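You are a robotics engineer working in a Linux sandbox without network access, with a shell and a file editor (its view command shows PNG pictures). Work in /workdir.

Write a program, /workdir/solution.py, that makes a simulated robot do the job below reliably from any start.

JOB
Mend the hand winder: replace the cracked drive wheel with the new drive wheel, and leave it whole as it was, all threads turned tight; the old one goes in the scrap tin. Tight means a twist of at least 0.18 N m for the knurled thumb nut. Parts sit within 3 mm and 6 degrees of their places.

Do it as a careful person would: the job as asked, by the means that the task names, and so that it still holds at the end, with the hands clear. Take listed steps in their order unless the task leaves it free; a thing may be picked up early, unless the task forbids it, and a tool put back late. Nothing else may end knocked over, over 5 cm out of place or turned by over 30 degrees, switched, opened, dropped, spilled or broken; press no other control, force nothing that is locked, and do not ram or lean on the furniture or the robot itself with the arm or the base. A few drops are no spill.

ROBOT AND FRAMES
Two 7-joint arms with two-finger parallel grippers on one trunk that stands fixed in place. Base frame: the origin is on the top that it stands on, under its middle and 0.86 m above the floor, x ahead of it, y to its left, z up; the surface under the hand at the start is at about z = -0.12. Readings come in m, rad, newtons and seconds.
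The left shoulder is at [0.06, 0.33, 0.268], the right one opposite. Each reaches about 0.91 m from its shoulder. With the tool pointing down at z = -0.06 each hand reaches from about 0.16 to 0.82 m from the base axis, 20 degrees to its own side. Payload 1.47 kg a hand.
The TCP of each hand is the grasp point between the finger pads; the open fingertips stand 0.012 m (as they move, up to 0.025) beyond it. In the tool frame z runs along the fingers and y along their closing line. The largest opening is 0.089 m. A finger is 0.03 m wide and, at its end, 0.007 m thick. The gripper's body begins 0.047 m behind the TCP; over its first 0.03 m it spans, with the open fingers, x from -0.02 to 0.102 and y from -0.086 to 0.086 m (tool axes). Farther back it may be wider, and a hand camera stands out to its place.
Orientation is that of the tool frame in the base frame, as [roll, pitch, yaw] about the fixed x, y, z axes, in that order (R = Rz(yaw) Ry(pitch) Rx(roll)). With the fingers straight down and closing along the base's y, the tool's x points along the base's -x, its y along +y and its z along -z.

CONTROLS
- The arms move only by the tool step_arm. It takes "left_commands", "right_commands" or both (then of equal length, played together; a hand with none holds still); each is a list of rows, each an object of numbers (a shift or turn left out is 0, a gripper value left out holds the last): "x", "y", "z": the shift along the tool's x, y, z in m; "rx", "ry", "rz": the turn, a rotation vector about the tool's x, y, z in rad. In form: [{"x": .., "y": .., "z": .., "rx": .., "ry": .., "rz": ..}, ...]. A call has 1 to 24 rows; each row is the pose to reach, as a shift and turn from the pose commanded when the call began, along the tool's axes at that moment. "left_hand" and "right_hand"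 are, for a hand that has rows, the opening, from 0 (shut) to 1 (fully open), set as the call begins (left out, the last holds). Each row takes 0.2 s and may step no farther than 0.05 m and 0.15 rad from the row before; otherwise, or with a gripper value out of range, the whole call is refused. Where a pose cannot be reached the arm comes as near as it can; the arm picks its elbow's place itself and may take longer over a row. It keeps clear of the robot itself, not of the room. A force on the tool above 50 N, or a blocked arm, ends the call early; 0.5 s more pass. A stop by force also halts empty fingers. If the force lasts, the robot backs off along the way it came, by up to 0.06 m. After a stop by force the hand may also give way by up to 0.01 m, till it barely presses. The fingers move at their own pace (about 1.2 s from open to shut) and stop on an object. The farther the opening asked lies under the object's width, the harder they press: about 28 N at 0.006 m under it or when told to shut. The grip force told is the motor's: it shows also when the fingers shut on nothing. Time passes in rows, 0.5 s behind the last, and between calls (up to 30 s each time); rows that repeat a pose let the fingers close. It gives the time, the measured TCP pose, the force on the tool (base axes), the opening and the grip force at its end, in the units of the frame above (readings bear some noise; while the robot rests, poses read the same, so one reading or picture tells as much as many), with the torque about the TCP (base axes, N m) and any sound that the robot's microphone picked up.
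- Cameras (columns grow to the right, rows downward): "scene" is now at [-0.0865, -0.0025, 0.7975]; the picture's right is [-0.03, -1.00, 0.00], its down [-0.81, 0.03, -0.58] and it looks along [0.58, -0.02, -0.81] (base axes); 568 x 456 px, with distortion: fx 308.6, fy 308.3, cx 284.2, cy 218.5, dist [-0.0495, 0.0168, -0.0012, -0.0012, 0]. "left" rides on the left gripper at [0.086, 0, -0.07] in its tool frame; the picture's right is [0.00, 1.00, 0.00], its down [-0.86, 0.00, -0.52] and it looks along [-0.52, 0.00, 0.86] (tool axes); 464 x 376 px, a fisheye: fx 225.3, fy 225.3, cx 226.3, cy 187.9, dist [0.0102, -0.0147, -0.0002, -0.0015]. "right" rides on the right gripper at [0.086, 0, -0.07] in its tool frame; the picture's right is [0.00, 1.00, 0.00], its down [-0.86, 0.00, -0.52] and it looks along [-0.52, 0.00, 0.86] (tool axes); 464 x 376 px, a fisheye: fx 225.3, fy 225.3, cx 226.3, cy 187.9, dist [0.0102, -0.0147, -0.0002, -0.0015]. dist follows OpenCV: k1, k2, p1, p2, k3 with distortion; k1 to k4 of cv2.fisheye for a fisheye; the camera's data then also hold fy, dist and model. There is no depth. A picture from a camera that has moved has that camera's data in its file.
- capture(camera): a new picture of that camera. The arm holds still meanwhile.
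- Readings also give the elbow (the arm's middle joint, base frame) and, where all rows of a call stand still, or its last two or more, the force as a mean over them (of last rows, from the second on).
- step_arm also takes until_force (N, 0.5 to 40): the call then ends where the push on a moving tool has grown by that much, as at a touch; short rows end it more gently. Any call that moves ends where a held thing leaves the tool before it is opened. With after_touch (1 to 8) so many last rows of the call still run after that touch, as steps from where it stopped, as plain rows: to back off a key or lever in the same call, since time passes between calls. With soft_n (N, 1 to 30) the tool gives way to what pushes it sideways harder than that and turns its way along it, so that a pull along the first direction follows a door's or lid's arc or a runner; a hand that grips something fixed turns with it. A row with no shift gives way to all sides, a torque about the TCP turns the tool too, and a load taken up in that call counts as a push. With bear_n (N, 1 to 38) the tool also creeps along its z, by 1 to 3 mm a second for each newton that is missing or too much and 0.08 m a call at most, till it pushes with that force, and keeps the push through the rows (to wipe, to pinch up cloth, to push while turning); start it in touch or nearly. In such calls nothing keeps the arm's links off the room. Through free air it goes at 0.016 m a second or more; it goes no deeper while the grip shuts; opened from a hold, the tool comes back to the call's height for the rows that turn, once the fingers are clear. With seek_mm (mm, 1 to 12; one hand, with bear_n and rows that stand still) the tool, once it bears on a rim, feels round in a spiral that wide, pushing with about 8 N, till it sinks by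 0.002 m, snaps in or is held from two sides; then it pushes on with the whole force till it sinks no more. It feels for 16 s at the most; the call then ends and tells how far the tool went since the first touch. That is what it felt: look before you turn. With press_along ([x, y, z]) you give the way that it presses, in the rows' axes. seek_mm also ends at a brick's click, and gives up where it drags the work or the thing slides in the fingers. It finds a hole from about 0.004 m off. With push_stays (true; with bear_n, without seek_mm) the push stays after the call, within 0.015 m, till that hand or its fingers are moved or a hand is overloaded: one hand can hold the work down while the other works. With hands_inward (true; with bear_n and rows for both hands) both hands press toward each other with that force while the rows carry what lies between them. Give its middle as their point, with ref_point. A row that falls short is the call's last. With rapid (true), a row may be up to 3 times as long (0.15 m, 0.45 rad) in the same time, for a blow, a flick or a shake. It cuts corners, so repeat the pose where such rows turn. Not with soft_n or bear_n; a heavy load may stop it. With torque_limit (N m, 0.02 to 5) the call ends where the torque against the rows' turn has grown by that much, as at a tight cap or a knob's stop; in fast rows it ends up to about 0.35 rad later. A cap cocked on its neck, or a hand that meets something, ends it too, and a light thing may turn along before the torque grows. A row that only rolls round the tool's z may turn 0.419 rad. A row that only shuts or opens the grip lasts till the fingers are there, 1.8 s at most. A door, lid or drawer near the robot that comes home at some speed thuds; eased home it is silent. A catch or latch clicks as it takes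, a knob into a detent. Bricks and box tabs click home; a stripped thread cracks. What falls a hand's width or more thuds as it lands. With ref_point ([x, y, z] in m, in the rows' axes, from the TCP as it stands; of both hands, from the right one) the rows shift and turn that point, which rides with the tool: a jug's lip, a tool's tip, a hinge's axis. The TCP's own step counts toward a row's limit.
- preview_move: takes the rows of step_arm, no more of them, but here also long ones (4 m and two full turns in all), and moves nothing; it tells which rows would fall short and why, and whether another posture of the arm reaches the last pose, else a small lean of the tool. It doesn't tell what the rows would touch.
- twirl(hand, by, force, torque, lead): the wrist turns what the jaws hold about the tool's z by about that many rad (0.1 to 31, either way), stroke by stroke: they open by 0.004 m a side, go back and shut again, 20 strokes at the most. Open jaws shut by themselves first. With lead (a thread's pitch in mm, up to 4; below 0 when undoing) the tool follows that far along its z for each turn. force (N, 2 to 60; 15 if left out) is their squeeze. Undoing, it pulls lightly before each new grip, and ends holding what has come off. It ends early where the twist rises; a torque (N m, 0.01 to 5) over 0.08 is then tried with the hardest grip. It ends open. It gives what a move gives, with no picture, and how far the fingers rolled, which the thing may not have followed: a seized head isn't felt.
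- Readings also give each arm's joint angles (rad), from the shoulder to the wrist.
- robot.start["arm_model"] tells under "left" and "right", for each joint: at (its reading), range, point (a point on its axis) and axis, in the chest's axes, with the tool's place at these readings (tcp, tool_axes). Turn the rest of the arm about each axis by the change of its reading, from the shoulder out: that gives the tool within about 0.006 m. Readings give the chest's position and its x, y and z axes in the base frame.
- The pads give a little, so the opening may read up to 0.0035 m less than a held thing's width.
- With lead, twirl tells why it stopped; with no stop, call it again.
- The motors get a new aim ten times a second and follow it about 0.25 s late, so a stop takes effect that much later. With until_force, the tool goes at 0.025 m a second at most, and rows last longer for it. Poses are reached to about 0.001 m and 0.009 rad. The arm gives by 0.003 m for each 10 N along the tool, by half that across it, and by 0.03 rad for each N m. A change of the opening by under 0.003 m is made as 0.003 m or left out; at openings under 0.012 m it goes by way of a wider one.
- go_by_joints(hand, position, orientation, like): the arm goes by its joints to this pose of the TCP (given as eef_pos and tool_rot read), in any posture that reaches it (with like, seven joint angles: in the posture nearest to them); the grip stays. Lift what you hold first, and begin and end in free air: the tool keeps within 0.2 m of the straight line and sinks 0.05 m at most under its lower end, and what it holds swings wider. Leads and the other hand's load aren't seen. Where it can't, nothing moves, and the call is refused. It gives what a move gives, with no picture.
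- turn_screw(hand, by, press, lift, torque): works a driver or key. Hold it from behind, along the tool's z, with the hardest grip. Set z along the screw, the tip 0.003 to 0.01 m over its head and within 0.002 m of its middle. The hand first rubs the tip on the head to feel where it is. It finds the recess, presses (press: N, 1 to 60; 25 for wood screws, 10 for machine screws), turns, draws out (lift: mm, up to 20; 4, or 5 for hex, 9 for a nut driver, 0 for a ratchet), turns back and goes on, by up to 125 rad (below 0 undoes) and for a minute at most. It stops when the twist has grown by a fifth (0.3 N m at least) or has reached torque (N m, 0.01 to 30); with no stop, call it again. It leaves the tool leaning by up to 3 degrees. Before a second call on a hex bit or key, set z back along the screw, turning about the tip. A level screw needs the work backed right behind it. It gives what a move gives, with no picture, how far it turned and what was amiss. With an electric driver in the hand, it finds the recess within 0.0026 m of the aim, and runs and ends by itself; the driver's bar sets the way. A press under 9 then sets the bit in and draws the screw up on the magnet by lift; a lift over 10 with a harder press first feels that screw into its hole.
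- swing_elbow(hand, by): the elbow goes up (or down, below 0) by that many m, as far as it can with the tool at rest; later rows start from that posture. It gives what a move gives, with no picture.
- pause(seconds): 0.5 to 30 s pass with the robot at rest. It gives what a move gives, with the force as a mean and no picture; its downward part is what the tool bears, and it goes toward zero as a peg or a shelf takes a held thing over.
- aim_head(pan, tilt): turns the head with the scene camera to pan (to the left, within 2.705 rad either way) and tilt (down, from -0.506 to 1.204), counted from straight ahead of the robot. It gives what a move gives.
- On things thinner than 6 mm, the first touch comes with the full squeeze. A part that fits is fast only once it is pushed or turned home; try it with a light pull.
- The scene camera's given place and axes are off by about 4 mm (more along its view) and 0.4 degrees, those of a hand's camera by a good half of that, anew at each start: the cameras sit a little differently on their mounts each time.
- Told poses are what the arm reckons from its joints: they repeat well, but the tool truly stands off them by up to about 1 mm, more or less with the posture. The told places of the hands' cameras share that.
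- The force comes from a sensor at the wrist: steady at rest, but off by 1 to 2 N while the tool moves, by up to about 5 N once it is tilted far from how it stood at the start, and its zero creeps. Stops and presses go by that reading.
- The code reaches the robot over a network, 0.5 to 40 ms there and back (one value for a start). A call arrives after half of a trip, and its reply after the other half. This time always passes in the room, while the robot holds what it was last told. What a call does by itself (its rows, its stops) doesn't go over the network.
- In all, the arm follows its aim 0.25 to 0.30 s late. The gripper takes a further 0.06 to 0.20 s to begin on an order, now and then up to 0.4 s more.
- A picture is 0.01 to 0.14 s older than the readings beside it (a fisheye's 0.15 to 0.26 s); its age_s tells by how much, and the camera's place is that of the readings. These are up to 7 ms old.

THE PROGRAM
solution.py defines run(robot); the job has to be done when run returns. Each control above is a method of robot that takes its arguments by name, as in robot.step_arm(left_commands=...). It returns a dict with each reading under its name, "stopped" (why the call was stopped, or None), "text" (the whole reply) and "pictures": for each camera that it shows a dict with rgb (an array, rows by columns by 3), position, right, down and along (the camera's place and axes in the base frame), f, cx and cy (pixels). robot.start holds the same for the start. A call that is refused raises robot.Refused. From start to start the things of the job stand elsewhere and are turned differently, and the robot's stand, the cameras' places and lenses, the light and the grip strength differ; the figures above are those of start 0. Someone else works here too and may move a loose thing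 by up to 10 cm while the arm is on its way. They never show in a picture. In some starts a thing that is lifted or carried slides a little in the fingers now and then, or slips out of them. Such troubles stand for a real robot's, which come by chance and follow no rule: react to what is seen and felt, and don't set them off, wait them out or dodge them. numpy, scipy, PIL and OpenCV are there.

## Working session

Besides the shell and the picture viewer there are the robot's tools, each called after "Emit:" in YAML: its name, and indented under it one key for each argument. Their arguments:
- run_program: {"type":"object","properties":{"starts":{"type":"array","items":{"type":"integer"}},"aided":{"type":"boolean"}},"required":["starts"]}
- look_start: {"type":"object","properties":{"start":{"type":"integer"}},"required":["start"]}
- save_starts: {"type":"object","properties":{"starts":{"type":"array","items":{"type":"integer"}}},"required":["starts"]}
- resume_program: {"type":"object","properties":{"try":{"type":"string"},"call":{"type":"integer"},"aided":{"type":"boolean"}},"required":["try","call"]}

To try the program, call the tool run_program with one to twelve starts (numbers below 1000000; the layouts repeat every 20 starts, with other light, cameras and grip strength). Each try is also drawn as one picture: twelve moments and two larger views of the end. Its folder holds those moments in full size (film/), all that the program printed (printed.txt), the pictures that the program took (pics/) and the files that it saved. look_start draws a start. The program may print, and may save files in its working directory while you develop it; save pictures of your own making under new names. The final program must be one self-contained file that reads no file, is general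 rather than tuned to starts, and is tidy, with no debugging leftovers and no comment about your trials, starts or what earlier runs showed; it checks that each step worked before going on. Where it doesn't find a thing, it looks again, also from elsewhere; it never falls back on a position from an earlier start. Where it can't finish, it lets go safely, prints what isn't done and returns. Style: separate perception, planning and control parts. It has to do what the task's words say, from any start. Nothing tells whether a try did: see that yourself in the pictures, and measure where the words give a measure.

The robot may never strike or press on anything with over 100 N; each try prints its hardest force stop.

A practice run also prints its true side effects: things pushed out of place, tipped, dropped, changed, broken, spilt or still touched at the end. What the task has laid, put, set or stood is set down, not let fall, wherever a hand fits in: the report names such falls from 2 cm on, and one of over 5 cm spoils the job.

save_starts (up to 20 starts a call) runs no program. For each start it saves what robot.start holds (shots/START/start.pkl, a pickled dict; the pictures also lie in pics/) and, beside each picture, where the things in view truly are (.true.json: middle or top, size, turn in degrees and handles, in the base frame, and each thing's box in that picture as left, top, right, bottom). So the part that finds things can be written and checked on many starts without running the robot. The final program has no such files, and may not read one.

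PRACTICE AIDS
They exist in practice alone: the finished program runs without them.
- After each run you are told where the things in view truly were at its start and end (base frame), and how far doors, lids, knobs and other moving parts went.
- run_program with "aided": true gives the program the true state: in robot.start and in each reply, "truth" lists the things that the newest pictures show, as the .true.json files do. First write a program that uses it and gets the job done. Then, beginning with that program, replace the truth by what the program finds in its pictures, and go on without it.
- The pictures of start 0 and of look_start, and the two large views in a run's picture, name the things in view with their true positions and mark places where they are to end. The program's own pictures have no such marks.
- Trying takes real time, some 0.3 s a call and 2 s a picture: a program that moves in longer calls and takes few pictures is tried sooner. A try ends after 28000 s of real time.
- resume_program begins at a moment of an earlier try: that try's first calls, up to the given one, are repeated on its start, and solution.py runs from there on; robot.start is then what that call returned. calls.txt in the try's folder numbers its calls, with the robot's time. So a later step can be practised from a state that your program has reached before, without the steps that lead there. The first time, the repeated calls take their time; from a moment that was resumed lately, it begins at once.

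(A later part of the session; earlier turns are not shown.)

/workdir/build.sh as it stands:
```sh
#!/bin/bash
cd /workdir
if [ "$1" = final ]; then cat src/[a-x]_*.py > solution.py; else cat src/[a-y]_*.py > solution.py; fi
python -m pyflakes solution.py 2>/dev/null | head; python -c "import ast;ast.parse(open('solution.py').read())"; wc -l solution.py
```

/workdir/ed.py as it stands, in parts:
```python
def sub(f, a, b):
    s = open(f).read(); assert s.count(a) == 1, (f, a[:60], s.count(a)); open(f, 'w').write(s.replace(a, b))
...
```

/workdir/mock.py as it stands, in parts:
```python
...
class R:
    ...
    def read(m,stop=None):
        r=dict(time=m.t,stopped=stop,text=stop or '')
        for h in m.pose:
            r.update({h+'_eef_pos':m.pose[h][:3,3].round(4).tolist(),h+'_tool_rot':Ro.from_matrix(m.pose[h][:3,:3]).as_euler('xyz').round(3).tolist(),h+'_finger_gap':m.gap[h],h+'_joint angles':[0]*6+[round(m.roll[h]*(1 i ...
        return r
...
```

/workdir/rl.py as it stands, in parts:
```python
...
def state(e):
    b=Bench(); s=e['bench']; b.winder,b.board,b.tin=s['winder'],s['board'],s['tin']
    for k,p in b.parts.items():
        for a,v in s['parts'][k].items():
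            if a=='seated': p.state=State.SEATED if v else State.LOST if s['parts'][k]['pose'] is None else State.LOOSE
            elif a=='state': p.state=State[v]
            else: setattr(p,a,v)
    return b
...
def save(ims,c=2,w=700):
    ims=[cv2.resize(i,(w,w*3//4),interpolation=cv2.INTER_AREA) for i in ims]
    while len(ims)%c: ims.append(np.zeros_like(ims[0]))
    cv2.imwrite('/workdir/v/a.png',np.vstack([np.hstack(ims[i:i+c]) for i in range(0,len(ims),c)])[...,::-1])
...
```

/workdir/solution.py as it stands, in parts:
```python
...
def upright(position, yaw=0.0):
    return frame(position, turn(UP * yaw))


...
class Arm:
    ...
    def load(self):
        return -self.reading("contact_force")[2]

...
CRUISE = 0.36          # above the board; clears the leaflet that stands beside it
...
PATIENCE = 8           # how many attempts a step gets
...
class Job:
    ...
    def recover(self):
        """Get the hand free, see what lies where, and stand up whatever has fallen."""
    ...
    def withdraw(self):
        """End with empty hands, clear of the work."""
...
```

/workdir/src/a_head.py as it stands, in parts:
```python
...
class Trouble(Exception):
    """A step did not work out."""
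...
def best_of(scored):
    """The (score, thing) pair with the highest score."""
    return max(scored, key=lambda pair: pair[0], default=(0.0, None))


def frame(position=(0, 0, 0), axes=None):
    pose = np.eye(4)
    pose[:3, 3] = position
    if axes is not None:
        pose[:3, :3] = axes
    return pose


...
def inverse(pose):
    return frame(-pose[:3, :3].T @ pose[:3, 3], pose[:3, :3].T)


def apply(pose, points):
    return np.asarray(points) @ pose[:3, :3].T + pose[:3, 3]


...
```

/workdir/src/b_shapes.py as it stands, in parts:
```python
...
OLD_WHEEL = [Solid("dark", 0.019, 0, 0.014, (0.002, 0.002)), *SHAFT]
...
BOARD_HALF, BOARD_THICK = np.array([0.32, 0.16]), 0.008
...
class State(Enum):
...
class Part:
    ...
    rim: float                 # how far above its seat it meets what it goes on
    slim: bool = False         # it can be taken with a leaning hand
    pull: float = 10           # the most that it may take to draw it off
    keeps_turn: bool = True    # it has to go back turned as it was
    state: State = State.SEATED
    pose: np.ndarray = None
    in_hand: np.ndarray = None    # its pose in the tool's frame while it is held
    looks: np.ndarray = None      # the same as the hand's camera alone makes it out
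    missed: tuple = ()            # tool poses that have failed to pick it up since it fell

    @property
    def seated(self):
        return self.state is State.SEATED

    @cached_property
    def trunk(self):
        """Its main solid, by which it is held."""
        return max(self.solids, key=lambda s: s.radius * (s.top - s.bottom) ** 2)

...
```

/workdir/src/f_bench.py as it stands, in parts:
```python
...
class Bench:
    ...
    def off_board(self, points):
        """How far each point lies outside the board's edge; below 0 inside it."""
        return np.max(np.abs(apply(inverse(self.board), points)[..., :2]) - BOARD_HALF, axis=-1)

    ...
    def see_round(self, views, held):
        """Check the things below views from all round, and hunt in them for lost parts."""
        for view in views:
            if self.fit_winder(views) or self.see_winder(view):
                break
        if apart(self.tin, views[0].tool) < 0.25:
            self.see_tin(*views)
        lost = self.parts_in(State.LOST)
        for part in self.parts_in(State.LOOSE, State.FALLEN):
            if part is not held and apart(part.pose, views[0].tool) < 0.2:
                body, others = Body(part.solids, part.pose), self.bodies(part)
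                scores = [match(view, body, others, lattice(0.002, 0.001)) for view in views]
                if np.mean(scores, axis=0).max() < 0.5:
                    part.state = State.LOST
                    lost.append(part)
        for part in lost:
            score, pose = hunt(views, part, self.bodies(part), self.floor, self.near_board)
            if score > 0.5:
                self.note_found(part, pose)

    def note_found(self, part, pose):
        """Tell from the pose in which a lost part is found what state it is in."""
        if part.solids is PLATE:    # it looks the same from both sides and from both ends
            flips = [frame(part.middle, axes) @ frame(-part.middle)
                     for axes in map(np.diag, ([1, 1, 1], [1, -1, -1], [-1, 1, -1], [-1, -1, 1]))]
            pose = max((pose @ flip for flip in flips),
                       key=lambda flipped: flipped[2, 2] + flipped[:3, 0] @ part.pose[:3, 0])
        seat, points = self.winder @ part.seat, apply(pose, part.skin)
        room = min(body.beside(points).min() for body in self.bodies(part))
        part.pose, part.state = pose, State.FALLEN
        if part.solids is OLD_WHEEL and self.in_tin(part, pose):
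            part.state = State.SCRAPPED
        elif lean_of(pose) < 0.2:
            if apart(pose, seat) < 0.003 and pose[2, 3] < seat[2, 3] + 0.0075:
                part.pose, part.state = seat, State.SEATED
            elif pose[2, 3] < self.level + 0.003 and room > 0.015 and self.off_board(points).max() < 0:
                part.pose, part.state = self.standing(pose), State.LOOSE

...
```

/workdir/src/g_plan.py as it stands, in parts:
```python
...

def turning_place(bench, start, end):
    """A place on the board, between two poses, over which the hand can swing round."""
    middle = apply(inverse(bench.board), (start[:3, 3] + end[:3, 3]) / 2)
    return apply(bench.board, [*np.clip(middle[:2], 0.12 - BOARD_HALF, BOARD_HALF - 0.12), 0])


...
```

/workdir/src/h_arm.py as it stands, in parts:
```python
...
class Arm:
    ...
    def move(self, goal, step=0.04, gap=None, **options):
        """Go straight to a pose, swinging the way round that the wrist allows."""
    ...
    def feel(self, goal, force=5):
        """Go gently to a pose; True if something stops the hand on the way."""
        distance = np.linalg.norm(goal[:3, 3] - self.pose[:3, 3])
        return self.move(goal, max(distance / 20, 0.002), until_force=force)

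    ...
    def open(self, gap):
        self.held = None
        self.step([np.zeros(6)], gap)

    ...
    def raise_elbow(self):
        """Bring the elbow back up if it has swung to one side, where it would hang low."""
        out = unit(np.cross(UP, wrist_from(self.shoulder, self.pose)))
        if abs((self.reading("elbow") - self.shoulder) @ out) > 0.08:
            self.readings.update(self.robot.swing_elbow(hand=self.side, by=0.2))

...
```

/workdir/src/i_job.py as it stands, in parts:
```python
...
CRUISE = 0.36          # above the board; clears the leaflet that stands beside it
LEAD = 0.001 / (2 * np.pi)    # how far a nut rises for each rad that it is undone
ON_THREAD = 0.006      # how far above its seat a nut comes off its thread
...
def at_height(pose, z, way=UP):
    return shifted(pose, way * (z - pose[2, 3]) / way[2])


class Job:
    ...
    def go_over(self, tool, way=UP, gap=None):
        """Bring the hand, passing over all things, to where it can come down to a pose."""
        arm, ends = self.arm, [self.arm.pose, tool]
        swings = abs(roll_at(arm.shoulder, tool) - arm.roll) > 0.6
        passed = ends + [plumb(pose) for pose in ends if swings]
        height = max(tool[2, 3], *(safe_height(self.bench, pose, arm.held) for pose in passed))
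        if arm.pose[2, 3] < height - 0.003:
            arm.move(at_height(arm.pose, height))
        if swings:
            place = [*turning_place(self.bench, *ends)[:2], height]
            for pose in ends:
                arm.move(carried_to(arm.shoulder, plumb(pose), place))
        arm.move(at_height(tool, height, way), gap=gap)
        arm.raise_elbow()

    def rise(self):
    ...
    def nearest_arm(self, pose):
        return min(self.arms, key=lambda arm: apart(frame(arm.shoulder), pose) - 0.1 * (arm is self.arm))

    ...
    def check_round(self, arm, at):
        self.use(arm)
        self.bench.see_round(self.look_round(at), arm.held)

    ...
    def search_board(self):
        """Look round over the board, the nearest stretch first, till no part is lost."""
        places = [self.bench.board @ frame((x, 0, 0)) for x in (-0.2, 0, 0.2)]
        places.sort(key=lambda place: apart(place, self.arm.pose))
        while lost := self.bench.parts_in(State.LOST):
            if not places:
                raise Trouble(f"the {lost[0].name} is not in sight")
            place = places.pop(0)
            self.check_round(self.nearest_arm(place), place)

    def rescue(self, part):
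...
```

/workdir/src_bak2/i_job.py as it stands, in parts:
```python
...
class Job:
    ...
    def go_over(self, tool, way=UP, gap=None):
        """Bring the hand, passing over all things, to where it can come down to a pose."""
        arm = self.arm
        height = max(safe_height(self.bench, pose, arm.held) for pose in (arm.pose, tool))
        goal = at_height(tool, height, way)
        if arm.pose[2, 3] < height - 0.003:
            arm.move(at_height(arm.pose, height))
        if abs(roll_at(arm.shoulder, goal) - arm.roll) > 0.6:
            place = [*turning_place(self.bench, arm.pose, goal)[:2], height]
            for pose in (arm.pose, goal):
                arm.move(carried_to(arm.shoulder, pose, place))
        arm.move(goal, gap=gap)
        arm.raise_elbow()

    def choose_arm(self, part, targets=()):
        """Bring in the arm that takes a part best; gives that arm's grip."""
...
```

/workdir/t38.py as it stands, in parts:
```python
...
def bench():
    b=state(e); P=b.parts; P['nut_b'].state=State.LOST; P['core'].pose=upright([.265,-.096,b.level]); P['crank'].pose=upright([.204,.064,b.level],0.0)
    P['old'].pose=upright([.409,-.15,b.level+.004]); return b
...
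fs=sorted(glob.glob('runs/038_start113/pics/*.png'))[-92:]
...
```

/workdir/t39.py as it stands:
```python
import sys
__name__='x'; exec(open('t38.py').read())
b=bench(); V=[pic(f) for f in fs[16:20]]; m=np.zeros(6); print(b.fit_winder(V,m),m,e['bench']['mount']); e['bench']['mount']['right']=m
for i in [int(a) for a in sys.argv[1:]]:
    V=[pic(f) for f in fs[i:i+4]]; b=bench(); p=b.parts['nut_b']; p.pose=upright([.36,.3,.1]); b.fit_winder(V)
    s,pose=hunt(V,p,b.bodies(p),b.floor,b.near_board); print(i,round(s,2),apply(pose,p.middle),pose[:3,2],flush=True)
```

```bash
cd /workdir; sleep 420; cat o1 o2 | sort; cat /tmp/bash_jobs.1000/d4423d494678/rc
```

```text
021_21 129 crank LO 0.77 0.77 [1, 1] 0
021_21 276 plate FA 0.92 0.92 [1, 1] 0
021_21 62 core LO 0.89 0.89 [1, 1] 0
021_21 92 core LO 0.91 0.91 [1, 1] 0
021_22 138 crank LO 0.76 0.76 [1, 1] 0
021_22 86 crank FA 0.86 0.86 [1, 1] 0
021_25 305 new LO 0.78 0.78 [2, 2] 0
021_25 337 new LO 0.84 0.84 [2, 2] 0
021_25 413 plate FA 0.91 0.91 [1, 1] 0
021_25 61 core LO 0.81 0.81 [2, 2] 0
021_25 95 core LO 0.85 0.85 [1, 1] 0
021_29 117 crank LO 0.79 0.79 [0, 0] 0
021_29 181 nut_a LO 0.86 0.86 [0, 0] 0
021_29 211 nut_a LO 0.85 0.85 [1, 1] 0
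021_29 343 old LO 0.78 0.78 [1, 1] 0
021_29 432 plate FA 0.62 0.62 [1, 1] 0
021_29 464 core LO 0.85 0.85 [1, 1] 0
021_29 82 crank LO 0.78 0.78 [1, 1] 0
021_33 191 nut_b LO 0.88 0.88 [1, 1] 0
021_33 223 nut_b LO 0.84 0.84 [1, 1] 0
021_33 304 new LO 0.87 0.87 [1, 1] 0
021_33 335 new LO 0.89 0.89 [1, 1] 0
021_33 397 plate FA 0.89 0.89 [1, 1] 0
021_34 151 core LO 0.82 0.82 [1, 1] 0
021_34 251 nut_a LO 0.81 0.81 [1, 1] 0
021_34 284 nut_a LO 0.71 0.71 [1, 1] 0
021_34 318 nut_a LO 0.94 0.94 [1, 1] 0
021_34 623 plate FA 0.82 0.82 [1, 1] 0
021_34 63 core FA 0.78 0.78 [1, 1] 0
022_21 122 plate LO 0.92 0.92 [1, 1] 0
022_21 146 plate LO 0.91 0.91 [2, 2] 0
022_21 170 plate LO 0.93 0.93 [1, 1] 0
022_21 192 plate FA 0.93 0.93 [1, 1] 0
022_21 230 plate LO 0.93 0.93 [1, 1] 0
022_21 254 plate LO 0.93 0.93 [1, 1] 0
022_21 278 plate LO 0.93 0.93 [1, 1] 0
022_21 298 plate LO 0.93 0.93 [1, 1] 0
022_21 30 plate LO 0.94 0.94 [1, 1] 0
022_21 322 plate LO 0.93 0.93 [2, 2] 0
022_21 346 plate LO 0.93 0.93 [1, 1] 0
022_21 370 plate LO 0.92 0.92 [1, 1] 0
022_21 394 plate FA 0.93 0.93 [2, 2] 0
022_21 436 plate LO 0.94 0.94 [0, 0] 0
022_21 458 plate LO 0.93 0.93 [0, 0] 0
022_21 478 plate LO 0.93 0.93 [1, 1] 0
022_21 50 plate LO 0.93 0.93 [1, 1] 0
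022_21 502 plate LO 0.93 0.93 [1, 1] 0
022_21 526 plate LO 0.91 0.91 [2, 2] 0
022_21 546 plate LO 0.92 0.92 [2, 2] 0
022_21 570 plate LO 0.92 0.92 [1, 1] 0
022_21 594 plate FA 0.92 0.92 [0, 0] 0
022_21 74 plate LO 0.92 0.92 [1, 1] 0
022_21 98 plate LO 0.92 0.92 [1, 1] 0
023_21 28 plate LO 0.81 0.81 [1, 1] 0
024_33 28 plate FA 0.84 0.84 [1, 1] 0
024_33 76 plate LO 0.80 0.80 [1, 1] 0
025_29 38 core LO 0.86 0.86 [0, 0] 0
025_29 6 plate FA 0.62 0.62 [0, 0] 0
028_29 38 core LO 0.84 0.84 [1, 1] 0
028_29 6 plate FA 0.63 0.63 [0, 0] 0
028_29 66 plate LO 0.82 0.82 [1, 1] 0
030_41 436 nut_a LO 0.80 0.80 [-1, -1] 0
030_43 199 nut_b LO 0.88 0.88 [-1, -1] 0
030_45 215 plate LO 0.91 0.91 [-1, -1] 0
030_47 405 nut_a LO 0.89 0.89 [-1, -1] 0
030_48 186 nut_a LO 0.87 0.86 [-1, -1] 0
030_48 220 nut_a LO 0.64 0.64 [-1, -1] 0
030_48 250 nut_a LO 0.79 0.79 [-1, -1] 0
030_48 40 new LO 0.84 0.85 [-1, -1] 0
030_48 552 nut_a LO 0.84 0.84 [-1, -1] 0
033_74 141 nut_a LO 0.83 0.83 [-1, -1] 0
033_74 174 nut_a LO 0.66 0.66 [-1, -1] 0
033_74 207 nut_a LO 0.83 0.83 [-1, -1] 0
033_76 249 old LO 0.75 0.75 [-1, -1] 0
035_84 218 plate FA 0.79 0.79 [-1, -1] 0
035_84 267 plate LO 0.95 0.95 [-1, -1] 0
035_84 292 plate LO 0.93 0.93 [-1, -1] 0
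035_84 377 new LO 0.69 0.69 [-1, -1] 0
035_84 401 new LO 0.69 0.69 [-1, -1] 0
035_84 432 new LO 0.82 0.82 [-1, -1] 0
039_113 211 plate LO 0.92 0.92 [1, 1] 0
039_113 243 plate LO 0.87 0.87 [1, 1] 0
0
```

```bash
cd /workdir; export OMP_NUM_THREADS=1; (python t39.py 0 4 8 12 16 20 24 28 32 36 40 44 > o1 2>&1 &  python t39.py 48 52 56 60 64 68 72 76 80 84 88 > o2 2>&1; wait); cat o1 o2; cat runs/038_start113/printed.txt
```

```text
True [-0.001 -0.001  0.    -0.002 -0.002  0.   ] {'left': array([ 0.002,  0.002, -0.003, -0.   , -0.005, -0.   ]), 'right': None}
0 0.4 [0.385 0.39  0.013] [-0.114 -0.526  0.843]
4 0.35 [0.396 0.424 0.009] [ 0.022 -0.429 -0.903]
8 0.38 [0.397 0.424 0.01 ] [-0.038 -0.377 -0.925]
12 0.13 [0.527 0.086 0.064] [ 0.113 -0.993 -0.026]
16 0.12 [ 0.523 -0.047  0.042] [ 0.747  0.063 -0.662]
20 0.19 [ 0.521 -0.049  0.042] [ 0.778 -0.194 -0.597]
24 0.19 [ 0.523 -0.049  0.041] [ 0.729  0.188 -0.658]
28 0.19 [ 0.536 -0.046  0.042] [ 0.848 -0.138 -0.512]
32 0.17 [ 0.538 -0.042  0.041] [ 0.785  0.182 -0.592]
36 0.16 [0.333 0.191 0.066] [ 0.13  -0.078  0.989]
40 0.38 [0.397 0.424 0.01 ] [ 0.033 -0.422 -0.906]
44 0.34 [0.397 0.425 0.01 ] [-0.035  0.119  0.992]
True [-0.001 -0.001  0.    -0.002 -0.002  0.   ] {'left': array([ 0.002,  0.002, -0.003, -0.   , -0.005, -0.   ]), 'right': None}
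48 0.33 [0.397 0.424 0.009] [ 0.066 -0.413 -0.908]
52 0.04 [0.357 0.349 0.061] [-0.169  0.7   -0.694]
56 0.19 [ 0.536 -0.045  0.043] [ 0.839 -0.11  -0.534]
60 0.19 [ 0.535 -0.045  0.044] [ 0.788  0.037 -0.615]
64 0.19 [ 0.536 -0.045  0.043] [ 0.84  -0.091 -0.534]
68 0.04 [0.363 0.361 0.055] [-0.015  0.862 -0.506]
72 0.34 [0.397 0.424 0.009] [ 0.123 -0.425 -0.897]
76 0.34 [0.397 0.425 0.009] [ 0.106 -0.333 -0.937]
80 0.34 [0.397 0.425 0.008] [ 0.038 -0.407 -0.913]
84 0.23 [0.33  0.076 0.067] [-0.247  0.564 -0.788]
88 0.3 [0.396 0.416 0.021] [0.269 0.963 0.013]
Could not put the cracked drive wheel in the scrap tin at this attempt: the cracked drive wheel slipped out of the fingers
Could not put on the thumb nut by the core at this attempt: the thumb nut by the core slipped out of the fingers
Could not put on the thumb nut by the core at this attempt: the thumb nut by the core is not in sight
Could not put on the thumb nut by the core at this attempt: stopped in row 5 (right hand): the force on the tool passed its limit at 50 N (the readings are from after the stop); the commanded pose is now the measured one
Could not put on the thumb nut by the core at this attempt: the thumb nut by the core is not in sight
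Could not put on the thumb nut by the core at this attempt: the thumb nut by the core is not in sight
Could not put on the thumb nut by the core at this attempt: the thumb nut by the core is not in sight
Could not put on the thumb nut by the core at this attempt: the thumb nut by the core does not come free
Could not put on the thumb nut by the core at this attempt: the thumb nut by the core does not come free
Not done: put on the thumb nut by the core; put on the hand crank; put on the winding core
```

```bash
cd /workdir; cat > t41.py <<'EOF'
__name__='x'; exec(open('t38.py').read())
save([cv2.imread(f)[...,::-1] for f in fs[4:8]],2,700)
b=bench(); print(b.board, b.level, b.off_board(np.array([0.397,0.424,0.01])))
EOF
OMP_NUM_THREADS=1 python t41.py; grep -n "" runs/038_start113/calls.txt | sed -n '420,440p'
```

```text
[[ 0.    -1.     0.     0.325]
 [ 1.     0.     0.     0.104]
 [-0.     0.     1.     0.008]
 [ 0.     0.     0.     1.   ]] 0.007900000155163454 0.00020046191639816469
420:420 755.4 s step_arm
421:421 760.2 s step_arm
422:422 761.4 s step_arm
423:423 762.7 s step_arm
424:424 763.5 s step_arm
425:425 763.5 s capture
426:426 765.4 s step_arm
427:427 766.3 s step_arm
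428:428 766.8 s step_arm
429:429 768.0 s step_arm
430:430 768.8 s step_arm
431:431 769.5 s step_arm
432:432 770.7 s step_arm
433:433 773.9 s step_arm
434:434 775.2 s step_arm
435:435 777.0 s step_arm
436:436 777.8 s step_arm
437:437 777.8 s capture
438:438 779.2 s step_arm
439:439 779.9 s step_arm
440:440 780.0 s capture
```

View /workdir/v/a.png

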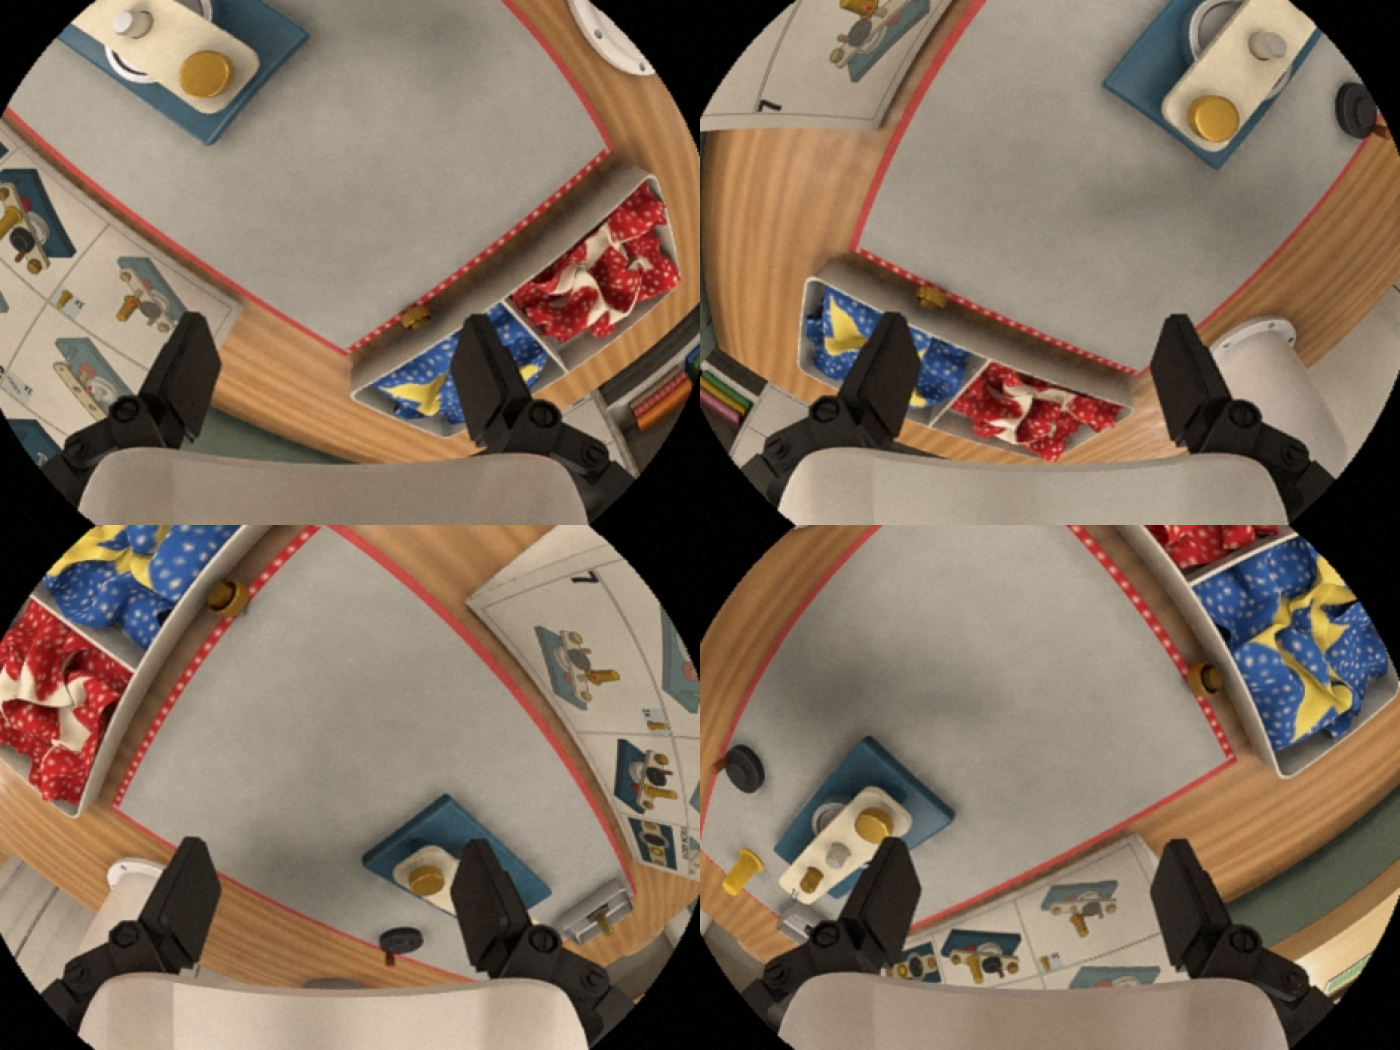

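```bash
cd /workdir; cat ed.py; cat > e7.py <<'EOF'
from ed import *
sub(B, """    missed: tuple = ()            # tool poses that have failed to pick it up since it fell
""", """    missed: tuple = ()            # tool poses that have failed to pick it up since it fell
    clues: tuple = ()             # (score, pose) of weak matches since it was lost
""")
sub(F, """            if score > 0.5:
                self.note_found(part, pose)

""", """            part.clues += ((score, pose),)
            if score > 0.5:
                self.note_found(part, pose)

    def follow_clue(self, part):
        \"\"\"Take a part that shows nowhere clearly to lie where it matched best, if well enough.\"\"\"
        score, pose = best_of(part.clues)
        part.clues = ()
        if score > 0.28:
            part.pose, part.state = pose, State.FALLEN
        return score > 0.28

""")
sub(F, """        part.pose, part.state = pose, State.FALLEN
        if part.solids is OLD_WHEEL""", """        part.pose, part.state, part.clues = pose, State.FALLEN, ()
        if part.solids is OLD_WHEEL""")
sub(J, """            if not places:
                raise Trouble(f"the {lost[0].name} is not in sight")
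            place = places.pop(0)
            self.check_round(self.nearest_arm(place), place)
""", """            if places:
                place = places.pop(0)
                self.check_round(self.nearest_arm(place), place)
            elif not self.bench.follow_clue(lost[0]):
                raise Trouble(f"the {lost[0].name} is not in sight")
""")
sub(J, """        arm.move(at_height(tool, height, way), gap=gap)
        arm.raise_elbow()
""", """        goal = at_height(tool, height, way)
        if self.bench.board is not None and self.bench.off_board(goal[:3, 3]) > -BRINK:
            inland = frame([*inland_of(self.bench, goal[:3, 3], BRINK)[:2], height], goal[:3, :3])
            arm.move(inland, gap=gap)
            if arm.feel(goal):
                arm.feel(inland, 15)
                raise Trouble("the hand met something beside the board")
        else:
            arm.move(goal, gap=gap)
        arm.raise_elbow()
""")
sub(J, """LEAD = 0.001""", """BRINK = 0.015          # nearer than this to the board's edge, the hand feels its way
LEAD = 0.001""")
sub(G, '''def turning_place(bench, start, end):
    """A place on the board, between two poses, over which the hand can swing round."""
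    middle = apply(inverse(bench.board), (start[:3, 3] + end[:3, 3]) / 2)
    return apply(bench.board, [*np.clip(middle[:2], 0.12 - BOARD_HALF, BOARD_HALF - 0.12), 0])
''', '''def inland_of(bench, point, margin):
    """The place on the board that is nearest to a point and keeps a margin from the edge."""
    local = apply(inverse(bench.board), point)
    return apply(bench.board, [*np.clip(local[:2], margin - BOARD_HALF, BOARD_HALF - margin), 0])


def turning_place(bench, start, end):
    """A place on the board, between two poses, over which the hand can swing round."""
    return inland_of(bench, (start[:3, 3] + end[:3, 3]) / 2, 0.12)
''')
EOF
PYTHONPATH=. python e7.py; ./build.sh
```

```text
def sub(f, a, b):
    s = open(f).read(); assert s.count(a) == 1, (f, a[:60], s.count(a)); open(f, 'w').write(s.replace(a, b))
def cut(f, a, b, new=''):
    s = open(f).read(); assert s.count(a) == 1, (f, a, s.count(a)); i = s.index(a); j = s.index(b, i + 1) if b else len(s); open(f, 'w').write(s[:i] + new + s[j:])
A, B, C, D, E, F, G, H, J, Y = ('/workdir/src/' + n + '.py' for n in 'a_head b_shapes c_cam d_fit e_find f_bench g_plan h_arm i_job y_debug'.split())
2090 solution.py
```

```bash
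cd /workdir; cat > exp15.py <<'EOF'

# practice only: carry on from the slip of 038_start113
def _run(robot):
    L = _pk.load(open('/workdir/runs/039_start113/log.pkl', 'rb'))
    e = [e for e in L if 'bench' in e and e['bench']['parts']['nut_a']['state'] == 'SEATED' and e['bench']['parts']['new']['state'] == 'SEATED'][0]
    first = _pk.load(open("/workdir/shots/13/start.pkl", 'rb'))
    robot.start = {**first, **robot.start, 'pictures': first['pictures']}
    _S['last'] = robot.start
    job = Job(robot); b = job.bench; s = e['bench']
    b.winder, b.board, b.tin = s['winder'], s['board'], s['tin']
    for k, p in b.parts.items():
        for a, v in s['parts'][k].items(): setattr(p, a, State[v] if a == 'state' else v)
    P = b.parts; P['nut_b'].state = State.LOST; P['core'].pose = upright([.265, -.096, b.level]); P['crank'].pose = upright([.204, .064, b.level], 0.0)
    P['old'].pose = upright([.409, -.15, b.level + .004]); P['nut_b'].pose = upright([.36, .3, .1])
    for arm in job.arms: arm.mount, arm.camera = s['mount'][arm.side], s['camera'][arm.side]
    job.arm = job.arms[0]; job.cruise = b.level + CRUISE
    steps, failures = job.steps()[-3:], 1
    while steps and failures < PATIENCE:
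        what, action = steps[0]
        try:
            if failures: job.recover()
            action(); steps, failures = steps[1:], 0
        except Trouble as t:
            print(t); failures += 1
    job.withdraw()
    print({k: p.state.name for k, p in b.parts.items()})
EOF
cat src/[a-y]_*.py exp15.py > solution.py; sed -n '432,460p' runs/038_start113/calls.txt; ls runs/038_start113 runs/038_start113/pics | tail -100 | head -12
```

```text
432 770.7 s step_arm
433 773.9 s step_arm
434 775.2 s step_arm
435 777.0 s step_arm
436 777.8 s step_arm
437 777.8 s capture
438 779.2 s step_arm
439 779.9 s step_arm
440 780.0 s capture
441 781.5 s step_arm
442 782.3 s step_arm
443 782.4 s capture
444 783.9 s step_arm
445 784.7 s step_arm
446 784.7 s capture
447 786.5 s step_arm
448 794.9 s step_arm
449 796.6 s step_arm
450 797.4 s step_arm
451 797.4 s capture
452 798.8 s step_arm
453 799.6 s step_arm
454 799.6 s capture
455 801.2 s step_arm
456 802.0 s step_arm
457 802.0 s capture
458 803.6 s step_arm
459 804.3 s step_arm
460 804.4 s capture
642_left.json
642_left.png
645_left.json
645_left.png
653_left.json
653_left.png
656_left.json
656_left.png
659_left.json
659_left.png
662_left.json
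662_left.png
```

Emit:
resume_program:
  try: "038_start113"
  call: 430
  aided: true

```text
start 113: the program ran to its end; ended at 1328 s after 327 calls; force stops 0; side effects: none; picture: runs/040_start113/film.png
truly, at the start (base frame, m): large flywheel middle [0.332, 0.129, 0.05], turned -90.0 degrees; drive wheel middle [0.15, -0.128, 0.031], turned -160.0 degrees; bridge plate middle [0.332, 0.1, 0.052], turned -90.0 degrees; winding core middle [0.332, 0.072, 0.089], turned -90.0 degrees; knurled thumb nut middle [0.332, 0.19, 0.064], turned -90.0 degrees; knurled thumb nut middle [0.332, 0.01, 0.064], turned -90.0 degrees; hand crank middle [0.332, 0.129, 0.077], turned -90.0 degrees; scrap tin top [0.407, -0.15, 0.012], turned -90.0 degrees; scrap tin middle [0.407, -0.15, 0.022], turned -90.0 degrees; hand winder leaflet middle [0.592, 0.1, 0.133], turned -90.0 degrees; winder base middle [0.332, 0.1, 0.037], turned -90.0 degrees; mending board middle [0.322, 0.1, 0.004], turned -90.0 degrees; blue napkin middle [0.414, 0.525, 0.02], its own corners [[0.337, 0.591, 0.004], [0.329, 0.444, 0.006], [0.492, 0.441, 0.004], [0.495, 0.609, 0.022]], 41% lying open; napkin tray middle [0.327, 0.525, 0.02], turned -90.0 degrees; red napkin middle [0.237, 0.522, 0.022], its own corners [[0.157, 0.609, 0.004], [0.177, 0.441, 0.021], [0.323, 0.445, 0.006], [0.317, 0.602, 0.004]], 40% lying open
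truly, at the end (base frame, m): large flywheel middle [0.333, 0.129, 0.05], turned -90.0 degrees; drive wheel middle [0.332, 0.072, 0.052], turned 107.0 degrees; bridge plate middle [0.332, 0.101, 0.052], turned -90.0 degrees; winding core middle [0.333, 0.071, 0.089], turned 0.0 degrees; knurled thumb nut middle [0.333, 0.191, 0.064], turned 141.0 degrees; knurled thumb nut middle [0.332, 0.011, 0.064], turned 44.0 degrees; hand crank middle [0.333, 0.129, 0.077], turned -90.0 degrees; cracked drive wheel middle [0.409, -0.15, 0.038], turned -67.0 degrees; scrap tin top [0.407, -0.15, 0.012], turned -90.0 degrees; blue napkin middle [0.418, 0.529, 0.02], its own corners [[0.34, 0.594, 0.004], [0.334, 0.447, 0.006], [0.497, 0.446, 0.004], [0.498, 0.615, 0.024]], 40% lying open; napkin tray middle [0.331, 0.528, 0.02], turned -89.0 degrees; red napkin middle [0.241, 0.524, 0.022], its own corners [[0.16, 0.61, 0.004], [0.182, 0.442, 0.021], [0.328, 0.448, 0.006], [0.32, 0.605, 0.004]], 40% lying open
the fingers met something on their way to the thumb nut by the core
the fingers met something on their way to the thumb nut by the core
{'core': 'SEATED', 'crank': 'SEATED', 'nut_a': 'SEATED', 'nut_b': 'SEATED', 'plate': 'SEATED', 'old': 'SCRAPPED', 'new': 'SEATED'}
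[327] end
```

```bash
cd /workdir; grep '##' runs/040_start113/steps.txt | head -60 | cut -c1-220
```

```text
## @0 recover 
## fit_winder (np.True_, None, '[331.1, 100.1, 7.9] 89.69 err [-0.9, 0.1] -90.0') cpu 0.5
## hunt thumb nut by the core 0.33 [396.6, 423.0, 0.4] err [0.7, -2.0, -5.6] yaw 1.1/-164.0 tilt 7/145
## fit_winder (np.True_, None, '[331.5, 99.7, 7.9] 89.86 err [-0.5, -0.3] -90.0') cpu 0.5
## hunt thumb nut by the core 0.33 [397.7, 427.7, 17.9] err [1.4, -1.1, -3.6] yaw -0.5/-164.0 tilt 159/145
## fit_winder (np.True_, None, '[331.7, 100.0, 7.9] 89.56 err [-0.3, -0.0] -90.0') cpu 0.7
## hunt thumb nut by the core 0.12 [525.8, 96.3, 60.9] err [195.1, -101.6, -2.7] yaw 9.2/141.0 tilt 87/0
## fit_winder (np.True_, [-1.0, -2.1, -0.2, -3.2, -2.8, 0.3], '[331.8, 100.0, 7.9] 89.94 err [-0.2, -0.0] -90.0') cpu 0.7
## fit_winder (np.True_, None, '[331.4, 100.3, 7.9] 89.94 err [-0.6, 0.3] -90.0') cpu 0.6
## spot tin 4 1.63 [407.2, -151.4, 7.9]
## see_tin (True, [407.2, -151.4]) cpu 3.3
## hunt thumb nut by the core 0.25 [512.1, -49.3, 45.9] err [187.6, -239.8, -20.8] yaw 174.1/141.0 tilt 110/0
## @81 rescue thumb nut by the core
## @91 TROUBLE the fingers met something on their way to the thumb nut by the core
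## @93 recover 
## fit_winder (np.True_, None, '[331.1, 100.0, 7.9] 89.70 err [-0.9, 0.0] -90.0') cpu 0.5
## @112 rescue thumb nut by the core
## @117 TROUBLE the fingers met something on their way to the thumb nut by the core
## @119 recover 
## fit_winder (np.True_, None, '[331.2, 100.1, 7.9] 89.72 err [-0.8, 0.1] -90.0') cpu 0.6
## @138 rescue thumb nut by the core
## put_aside 
## fit_winder (np.True_, None, '[331.4, 100.3, 7.9] 89.63 err [-0.6, 0.3] -90.0') cpu 0.7
## hunt thumb nut by the core 0.7 [440.3, 184.2, 19.5] err [0.5, -0.7, -1.1] yaw 2.8/-178.0 tilt 87/85
## @169 FOUND thumb nut by the core FALLEN [84.6, -108.3, 11.6] err [0.5, -0.7, -1.1] yaw 2.8/-178.0 tilt 87/85
## @169 rescue thumb nut by the core
## put_aside 
## fit_winder (np.True_, None, '[331.5, 100.0, 7.9] 89.69 err [-0.5, 0.0] -90.0') cpu 0.6
## hunt thumb nut by the core 0.85 [443.7, 195.7, 7.1] err [0.5, -0.3, -0.9] yaw 14.3/180.0 tilt 2/0
## @201 FOUND thumb nut by the core LOOSE [96.3, -111.7, -0.8] err [0.5, -0.3, -0.9] yaw 14.3/180.0 tilt 2/0
## put_on thumb nut by the core
## take_off thumb nut by the core
## see_part (True, 'thumb nut by the core', [443.0, 196.0, 7.9], 'err [-0.0, 0.0, -0.1] yaw 14.3/180.0 tilt 0/0') cpu 0.2
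## see_held ('thumb nut by the core', ([-0.6, -0.3, 0.0], [0.0, 0.0, 0.0]), 'err [0.7, -0.6, -0.1] yaw 14.3/180.0 tilt 0/1') cpu 0.0
## see_held ('thumb nut by the core', ([0.9, 0.1, -1.0], [0.7, -1.8, 0.3]), 'err [-0.2, -0.7, 0.9] yaw 14.3/180.0 tilt 0/1') cpu 0.0
## see_held ('thumb nut by the core', ([-0.2, 0.3, -1.6], [0.7, -1.4, 0.4]), 'err [0.3, 0.9, 0.5] yaw -105.2/68.0 tilt 0/1') cpu 0.1
## see_slide (True, 'thumb nut by the core', 'err [0.0, 0.1, -0.5] yaw -105.2/68.0 tilt 0/1') cpu 0.1
## see_winder (True, '[332.9, 100.5, 7.9] 89.59 err [0.9, 0.5] -90.0') cpu 0.3
## insert thumb nut by the core
## see_winder (True, '[332.8, 100.3, 7.9] 89.70 err [0.8, -0.7] -90.0') cpu 0.4
## height_over_seat ('thumb nut by the core', -0.4) cpu 0.0
## put_on hand crank
## take_off hand crank
## see_part (True, 'hand crank', [204.1, 63.9, 7.9], 'err [0.1, -0.1, -0.1] yaw 179.6/0.0 tilt 0/0') cpu 0.5
## see_part (True, 'hand crank', [204.1, 64.0, 7.9], 'err [0.1, 0.0, -0.1] yaw 180.0/0.0 tilt 0/0') cpu 0.4
## see_held ('hand crank', ([-0.5, 0.1, 0.0], [0.0, 0.0, 0.3]), 'err [-0.4, 0.3, -0.1] yaw 180.0/0.0 tilt 0/0') cpu 0.0
## see_held ('hand crank', ([0.2, 0.0, -0.2], [0.3, 2.6, 0.7]), 'err [-0.3, 0.3, 0.1] yaw 179.9/0.0 tilt 0/0') cpu 0.0
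## see_held ('hand crank', ([0.1, -0.0, -0.2], [0.1, 1.1, 1.1]), 'err [0.1, -0.4, 0.1] yaw 89.4/-90.0 tilt 0/0') cpu 0.1
## see_slide (True, 'hand crank', 'err [0.1, -0.2, -0.3] yaw 89.6/-90.0 tilt 0/0') cpu 0.1
## see_winder (True, '[332.2, 101.0, 7.9] 89.67 err [0.2, -0.0] -90.0') cpu 0.4
## insert hand crank
## @289 TEXT heard: snap | stopped in row 11 (left hand): the force on th
## see_winder (True, '[332.5, 100.5, 7.9] 89.64 err [0.5, -0.5] -90.0') cpu 0.4
## height_over_seat ('hand crank', -1.2) cpu 0.1
## put_on winding core
## take_off winding core
## see_part (True, 'winding core', [264.7, -95.0, 7.9], 'err [-0.3, -0.0, -0.1] yaw -0.0/-90.0 tilt 0/0') cpu 0.2
## see_held ('winding core', ([-0.4, -0.0, 0.0], [0.0, 0.0, 0.1]), 'err [-0.2, 1.3, -0.1] yaw -0.0/-90.0 tilt 0/0') cpu 0.0
## see_held ('winding core', ([-0.6, -0.1, 0.4], [0.6, -1.0, 0.8]), 'err [-0.1, 1.8, -0.5] yaw -0.1/-90.0 tilt 0/0') cpu 0.0
## see_held ('winding core', ([0.9, 0.3, -0.4], [-2.2, 0.5, 0.2]), 'err [-0.7, 0.4, -0.5] yaw 89.5/0.0 tilt 0/0') cpu 0.1
```

View /workdir/runs/040_start113/film.png

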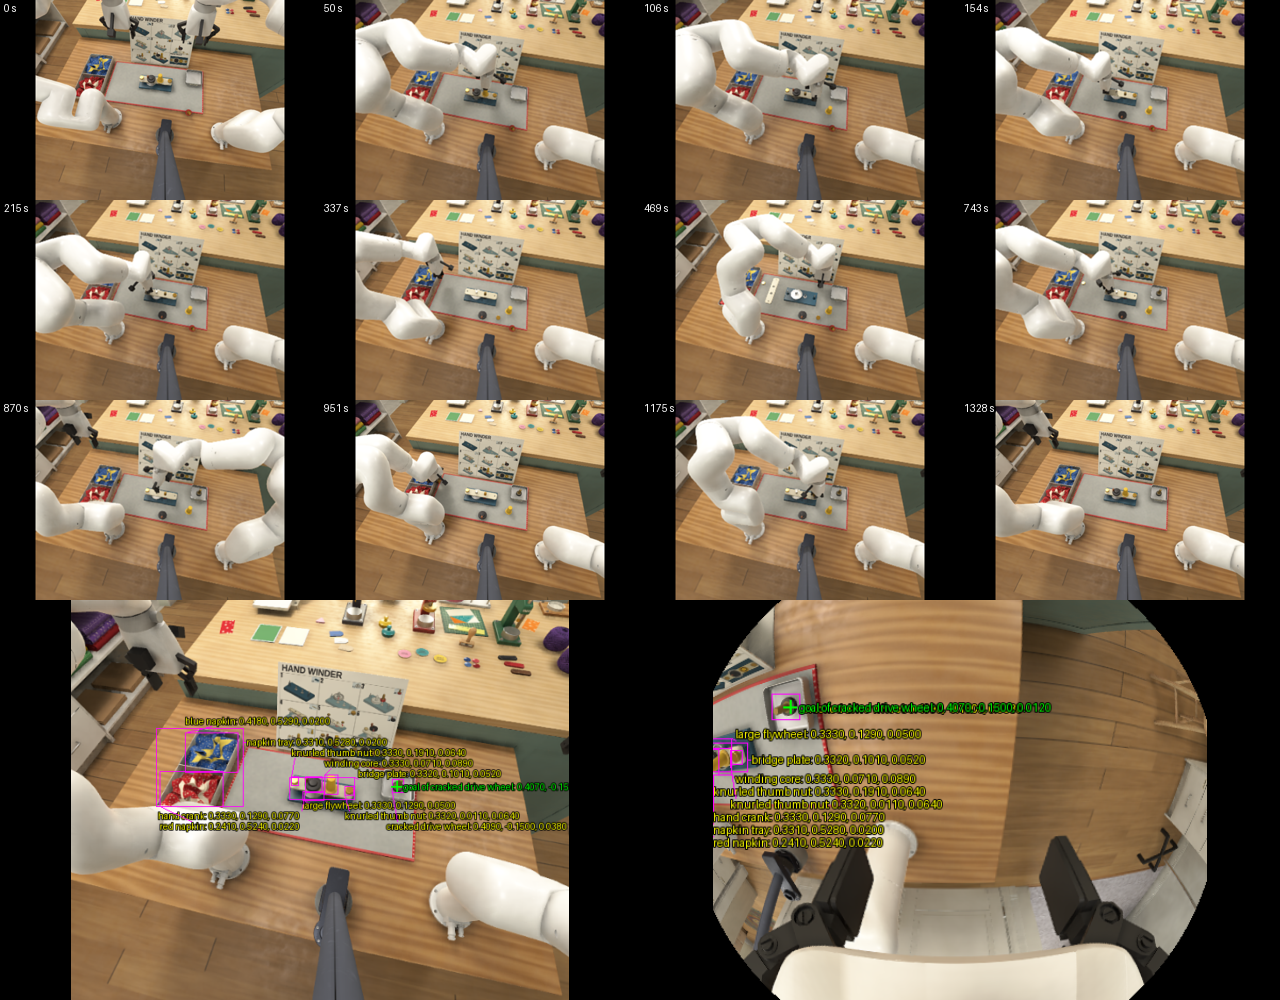

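```bash
cd /workdir; cp -r src src_bak8; ./build.sh final; python lint.py; awk 'length>105' solution.py; diff final_v1.py solution.py
```

```text
1992 solution.py
once: []
undefined: set()
unknown global top self
no docstring: ['__init__']
270a271
>     clues: tuple = ()             # (score, pose) of weak matches since it was lost
726c727
<         """1 for a pose in which the part is borne up, less for one in which it would fall."""
---
>         """1 for a pose in which the part is borne up, less if it would fall or is in another's place."""
731c732,736
<         return 1 - 0.3 * ramp(abs(gaps.min()), 0.001, 0.005) - 0.1 * ramp(overhang, 0.002, 0.006)
---
>         inner = apply(pose, part.trunk.probes()[0])
>         overlap = np.mean(np.min([body.distance(inner) for body in known], axis=0) < 0)
>         doubt = (np.interp(abs(gaps.min()), (0.001, 0.005, 0.008, 0.016), (0, 0.3, 0.3, 0.7))
>                  + 0.1 * ramp(overhang, 0.002, 0.006) + 0.7 * ramp(overlap, 0.25, 0.5))
>         return max(1 - doubt, 0)
966a972
>             part.clues += ((score, pose),)
969a976,983
>     def follow_clue(self, part):
>         """Take a part that shows nowhere clearly to lie where it matched best, if well enough."""
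>         score, pose = best_of(part.clues)
>         part.clues = ()
>         if score > 0.28:
>             part.pose, part.state = pose, State.FALLEN
>         return score > 0.28
> 
979c993
<         part.pose, part.state = pose, State.FALLEN
---
>         part.pose, part.state, part.clues = pose, State.FALLEN, ()
1320a1335,1340
> def inland_of(bench, point, margin):
>     """The place on the board that is nearest to a point and keeps a margin from the edge."""
>     local = apply(inverse(bench.board), point)
>     return apply(bench.board, [*np.clip(local[:2], margin - BOARD_HALF, BOARD_HALF - margin), 0])
> 
> 
1323,1324c1343
<     middle = apply(inverse(bench.board), (start[:3, 3] + end[:3, 3]) / 2)
<     return apply(bench.board, [*np.clip(middle[:2], 0.12 - BOARD_HALF, BOARD_HALF - 0.12), 0])
---
>     return inland_of(bench, (start[:3, 3] + end[:3, 3]) / 2, 0.12)
1469a1489
> BRINK = 0.015          # nearer than this to the board's edge, the hand feels its way
1538c1558,1566
<         arm.move(at_height(tool, height, way), gap=gap)
---
>         goal = at_height(tool, height, way)
>         if self.bench.board is not None and self.bench.off_board(goal[:3, 3]) > -BRINK:
>             inland = frame([*inland_of(self.bench, goal[:3, 3], BRINK)[:2], height], goal[:3, :3])
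>             arm.move(inland, gap=gap)
>             if arm.feel(goal):
>                 arm.feel(inland, 15)
>                 raise Trouble("the hand met something beside the board")
>         else:
>             arm.move(goal, gap=gap)
1877c1905,1908
<             if not places:
---
>             if places:
>                 place = places.pop(0)
>                 self.check_round(self.nearest_arm(place), place)
>             elif not self.bench.follow_clue(lost[0]):
1879,1880d1909
<             place = places.pop(0)
<             self.check_round(self.nearest_arm(place), place)
```

Emit:
run_program:
  starts: [140]

```text
start 140: the program ran to its end; ended at 870 s after 504 calls; force stops 0; side effects: none; picture: runs/041_start140/film.png
truly, at the start (base frame, m): large flywheel middle [0.568, -0.129, -0.07], turned 90.0 degrees; drive wheel middle [0.687, 0.078, -0.086], turned -123.0 degrees; bridge plate middle [0.568, -0.1, -0.068], turned 90.0 degrees; winding core middle [0.568, -0.072, -0.031], turned 90.0 degrees; knurled thumb nut middle [0.568, -0.19, -0.056], turned 90.0 degrees; knurled thumb nut middle [0.568, -0.01, -0.056], turned 90.0 degrees; hand crank middle [0.568, -0.129, -0.043], turned 90.0 degrees; scrap tin top [0.493, 0.15, -0.108], turned 90.0 degrees; scrap tin middle [0.493, 0.15, -0.098], turned 90.0 degrees; blue napkin middle [0.486, -0.525, -0.1], its own corners [[0.562, -0.591, -0.116], [0.571, -0.444, -0.114], [0.407, -0.441, -0.116], [0.404, -0.609, -0.098]], 41% lying open; hand winder leaflet middle [0.308, -0.1, 0.013], turned 90.0 degrees; winder base middle [0.568, -0.1, -0.083], turned 90.0 degrees; mending board middle [0.578, -0.1, -0.116], turned 90.0 degrees; napkin tray middle [0.573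, -0.525, -0.1], turned 90.0 degrees; red napkin middle [0.663, -0.522, -0.098], its own corners [[0.742, -0.609, -0.116], [0.723, -0.441, -0.099], [0.577, -0.445, -0.114], [0.582, -0.602, -0.116]], 40% lying open
truly, at the end (base frame, m): large flywheel middle [0.568, -0.129, -0.07], turned 90.0 degrees; drive wheel middle [0.567, -0.072, -0.068], turned 148.0 degrees; bridge plate middle [0.567, -0.1, -0.068], turned 90.0 degrees; winding core middle [0.567, -0.071, -0.031], turned 90.0 degrees; knurled thumb nut middle [0.567, -0.19, -0.056], turned -38.0 degrees; knurled thumb nut middle [0.567, -0.01, -0.056], turned 83.0 degrees; hand crank middle [0.568, -0.129, -0.043], turned 90.0 degrees; cracked drive wheel middle [0.493, 0.151, -0.082], turned -45.0 degrees; scrap tin top [0.493, 0.15, -0.108], turned 90.0 degrees; blue napkin middle [0.486, -0.525, -0.1], its own corners [[0.562, -0.591, -0.116], [0.571, -0.444, -0.114], [0.407, -0.441, -0.116], [0.404, -0.609, -0.098]], 41% lying open; napkin tray middle [0.573, -0.525, -0.1], turned 90.0 degrees
The winder is mended.
```

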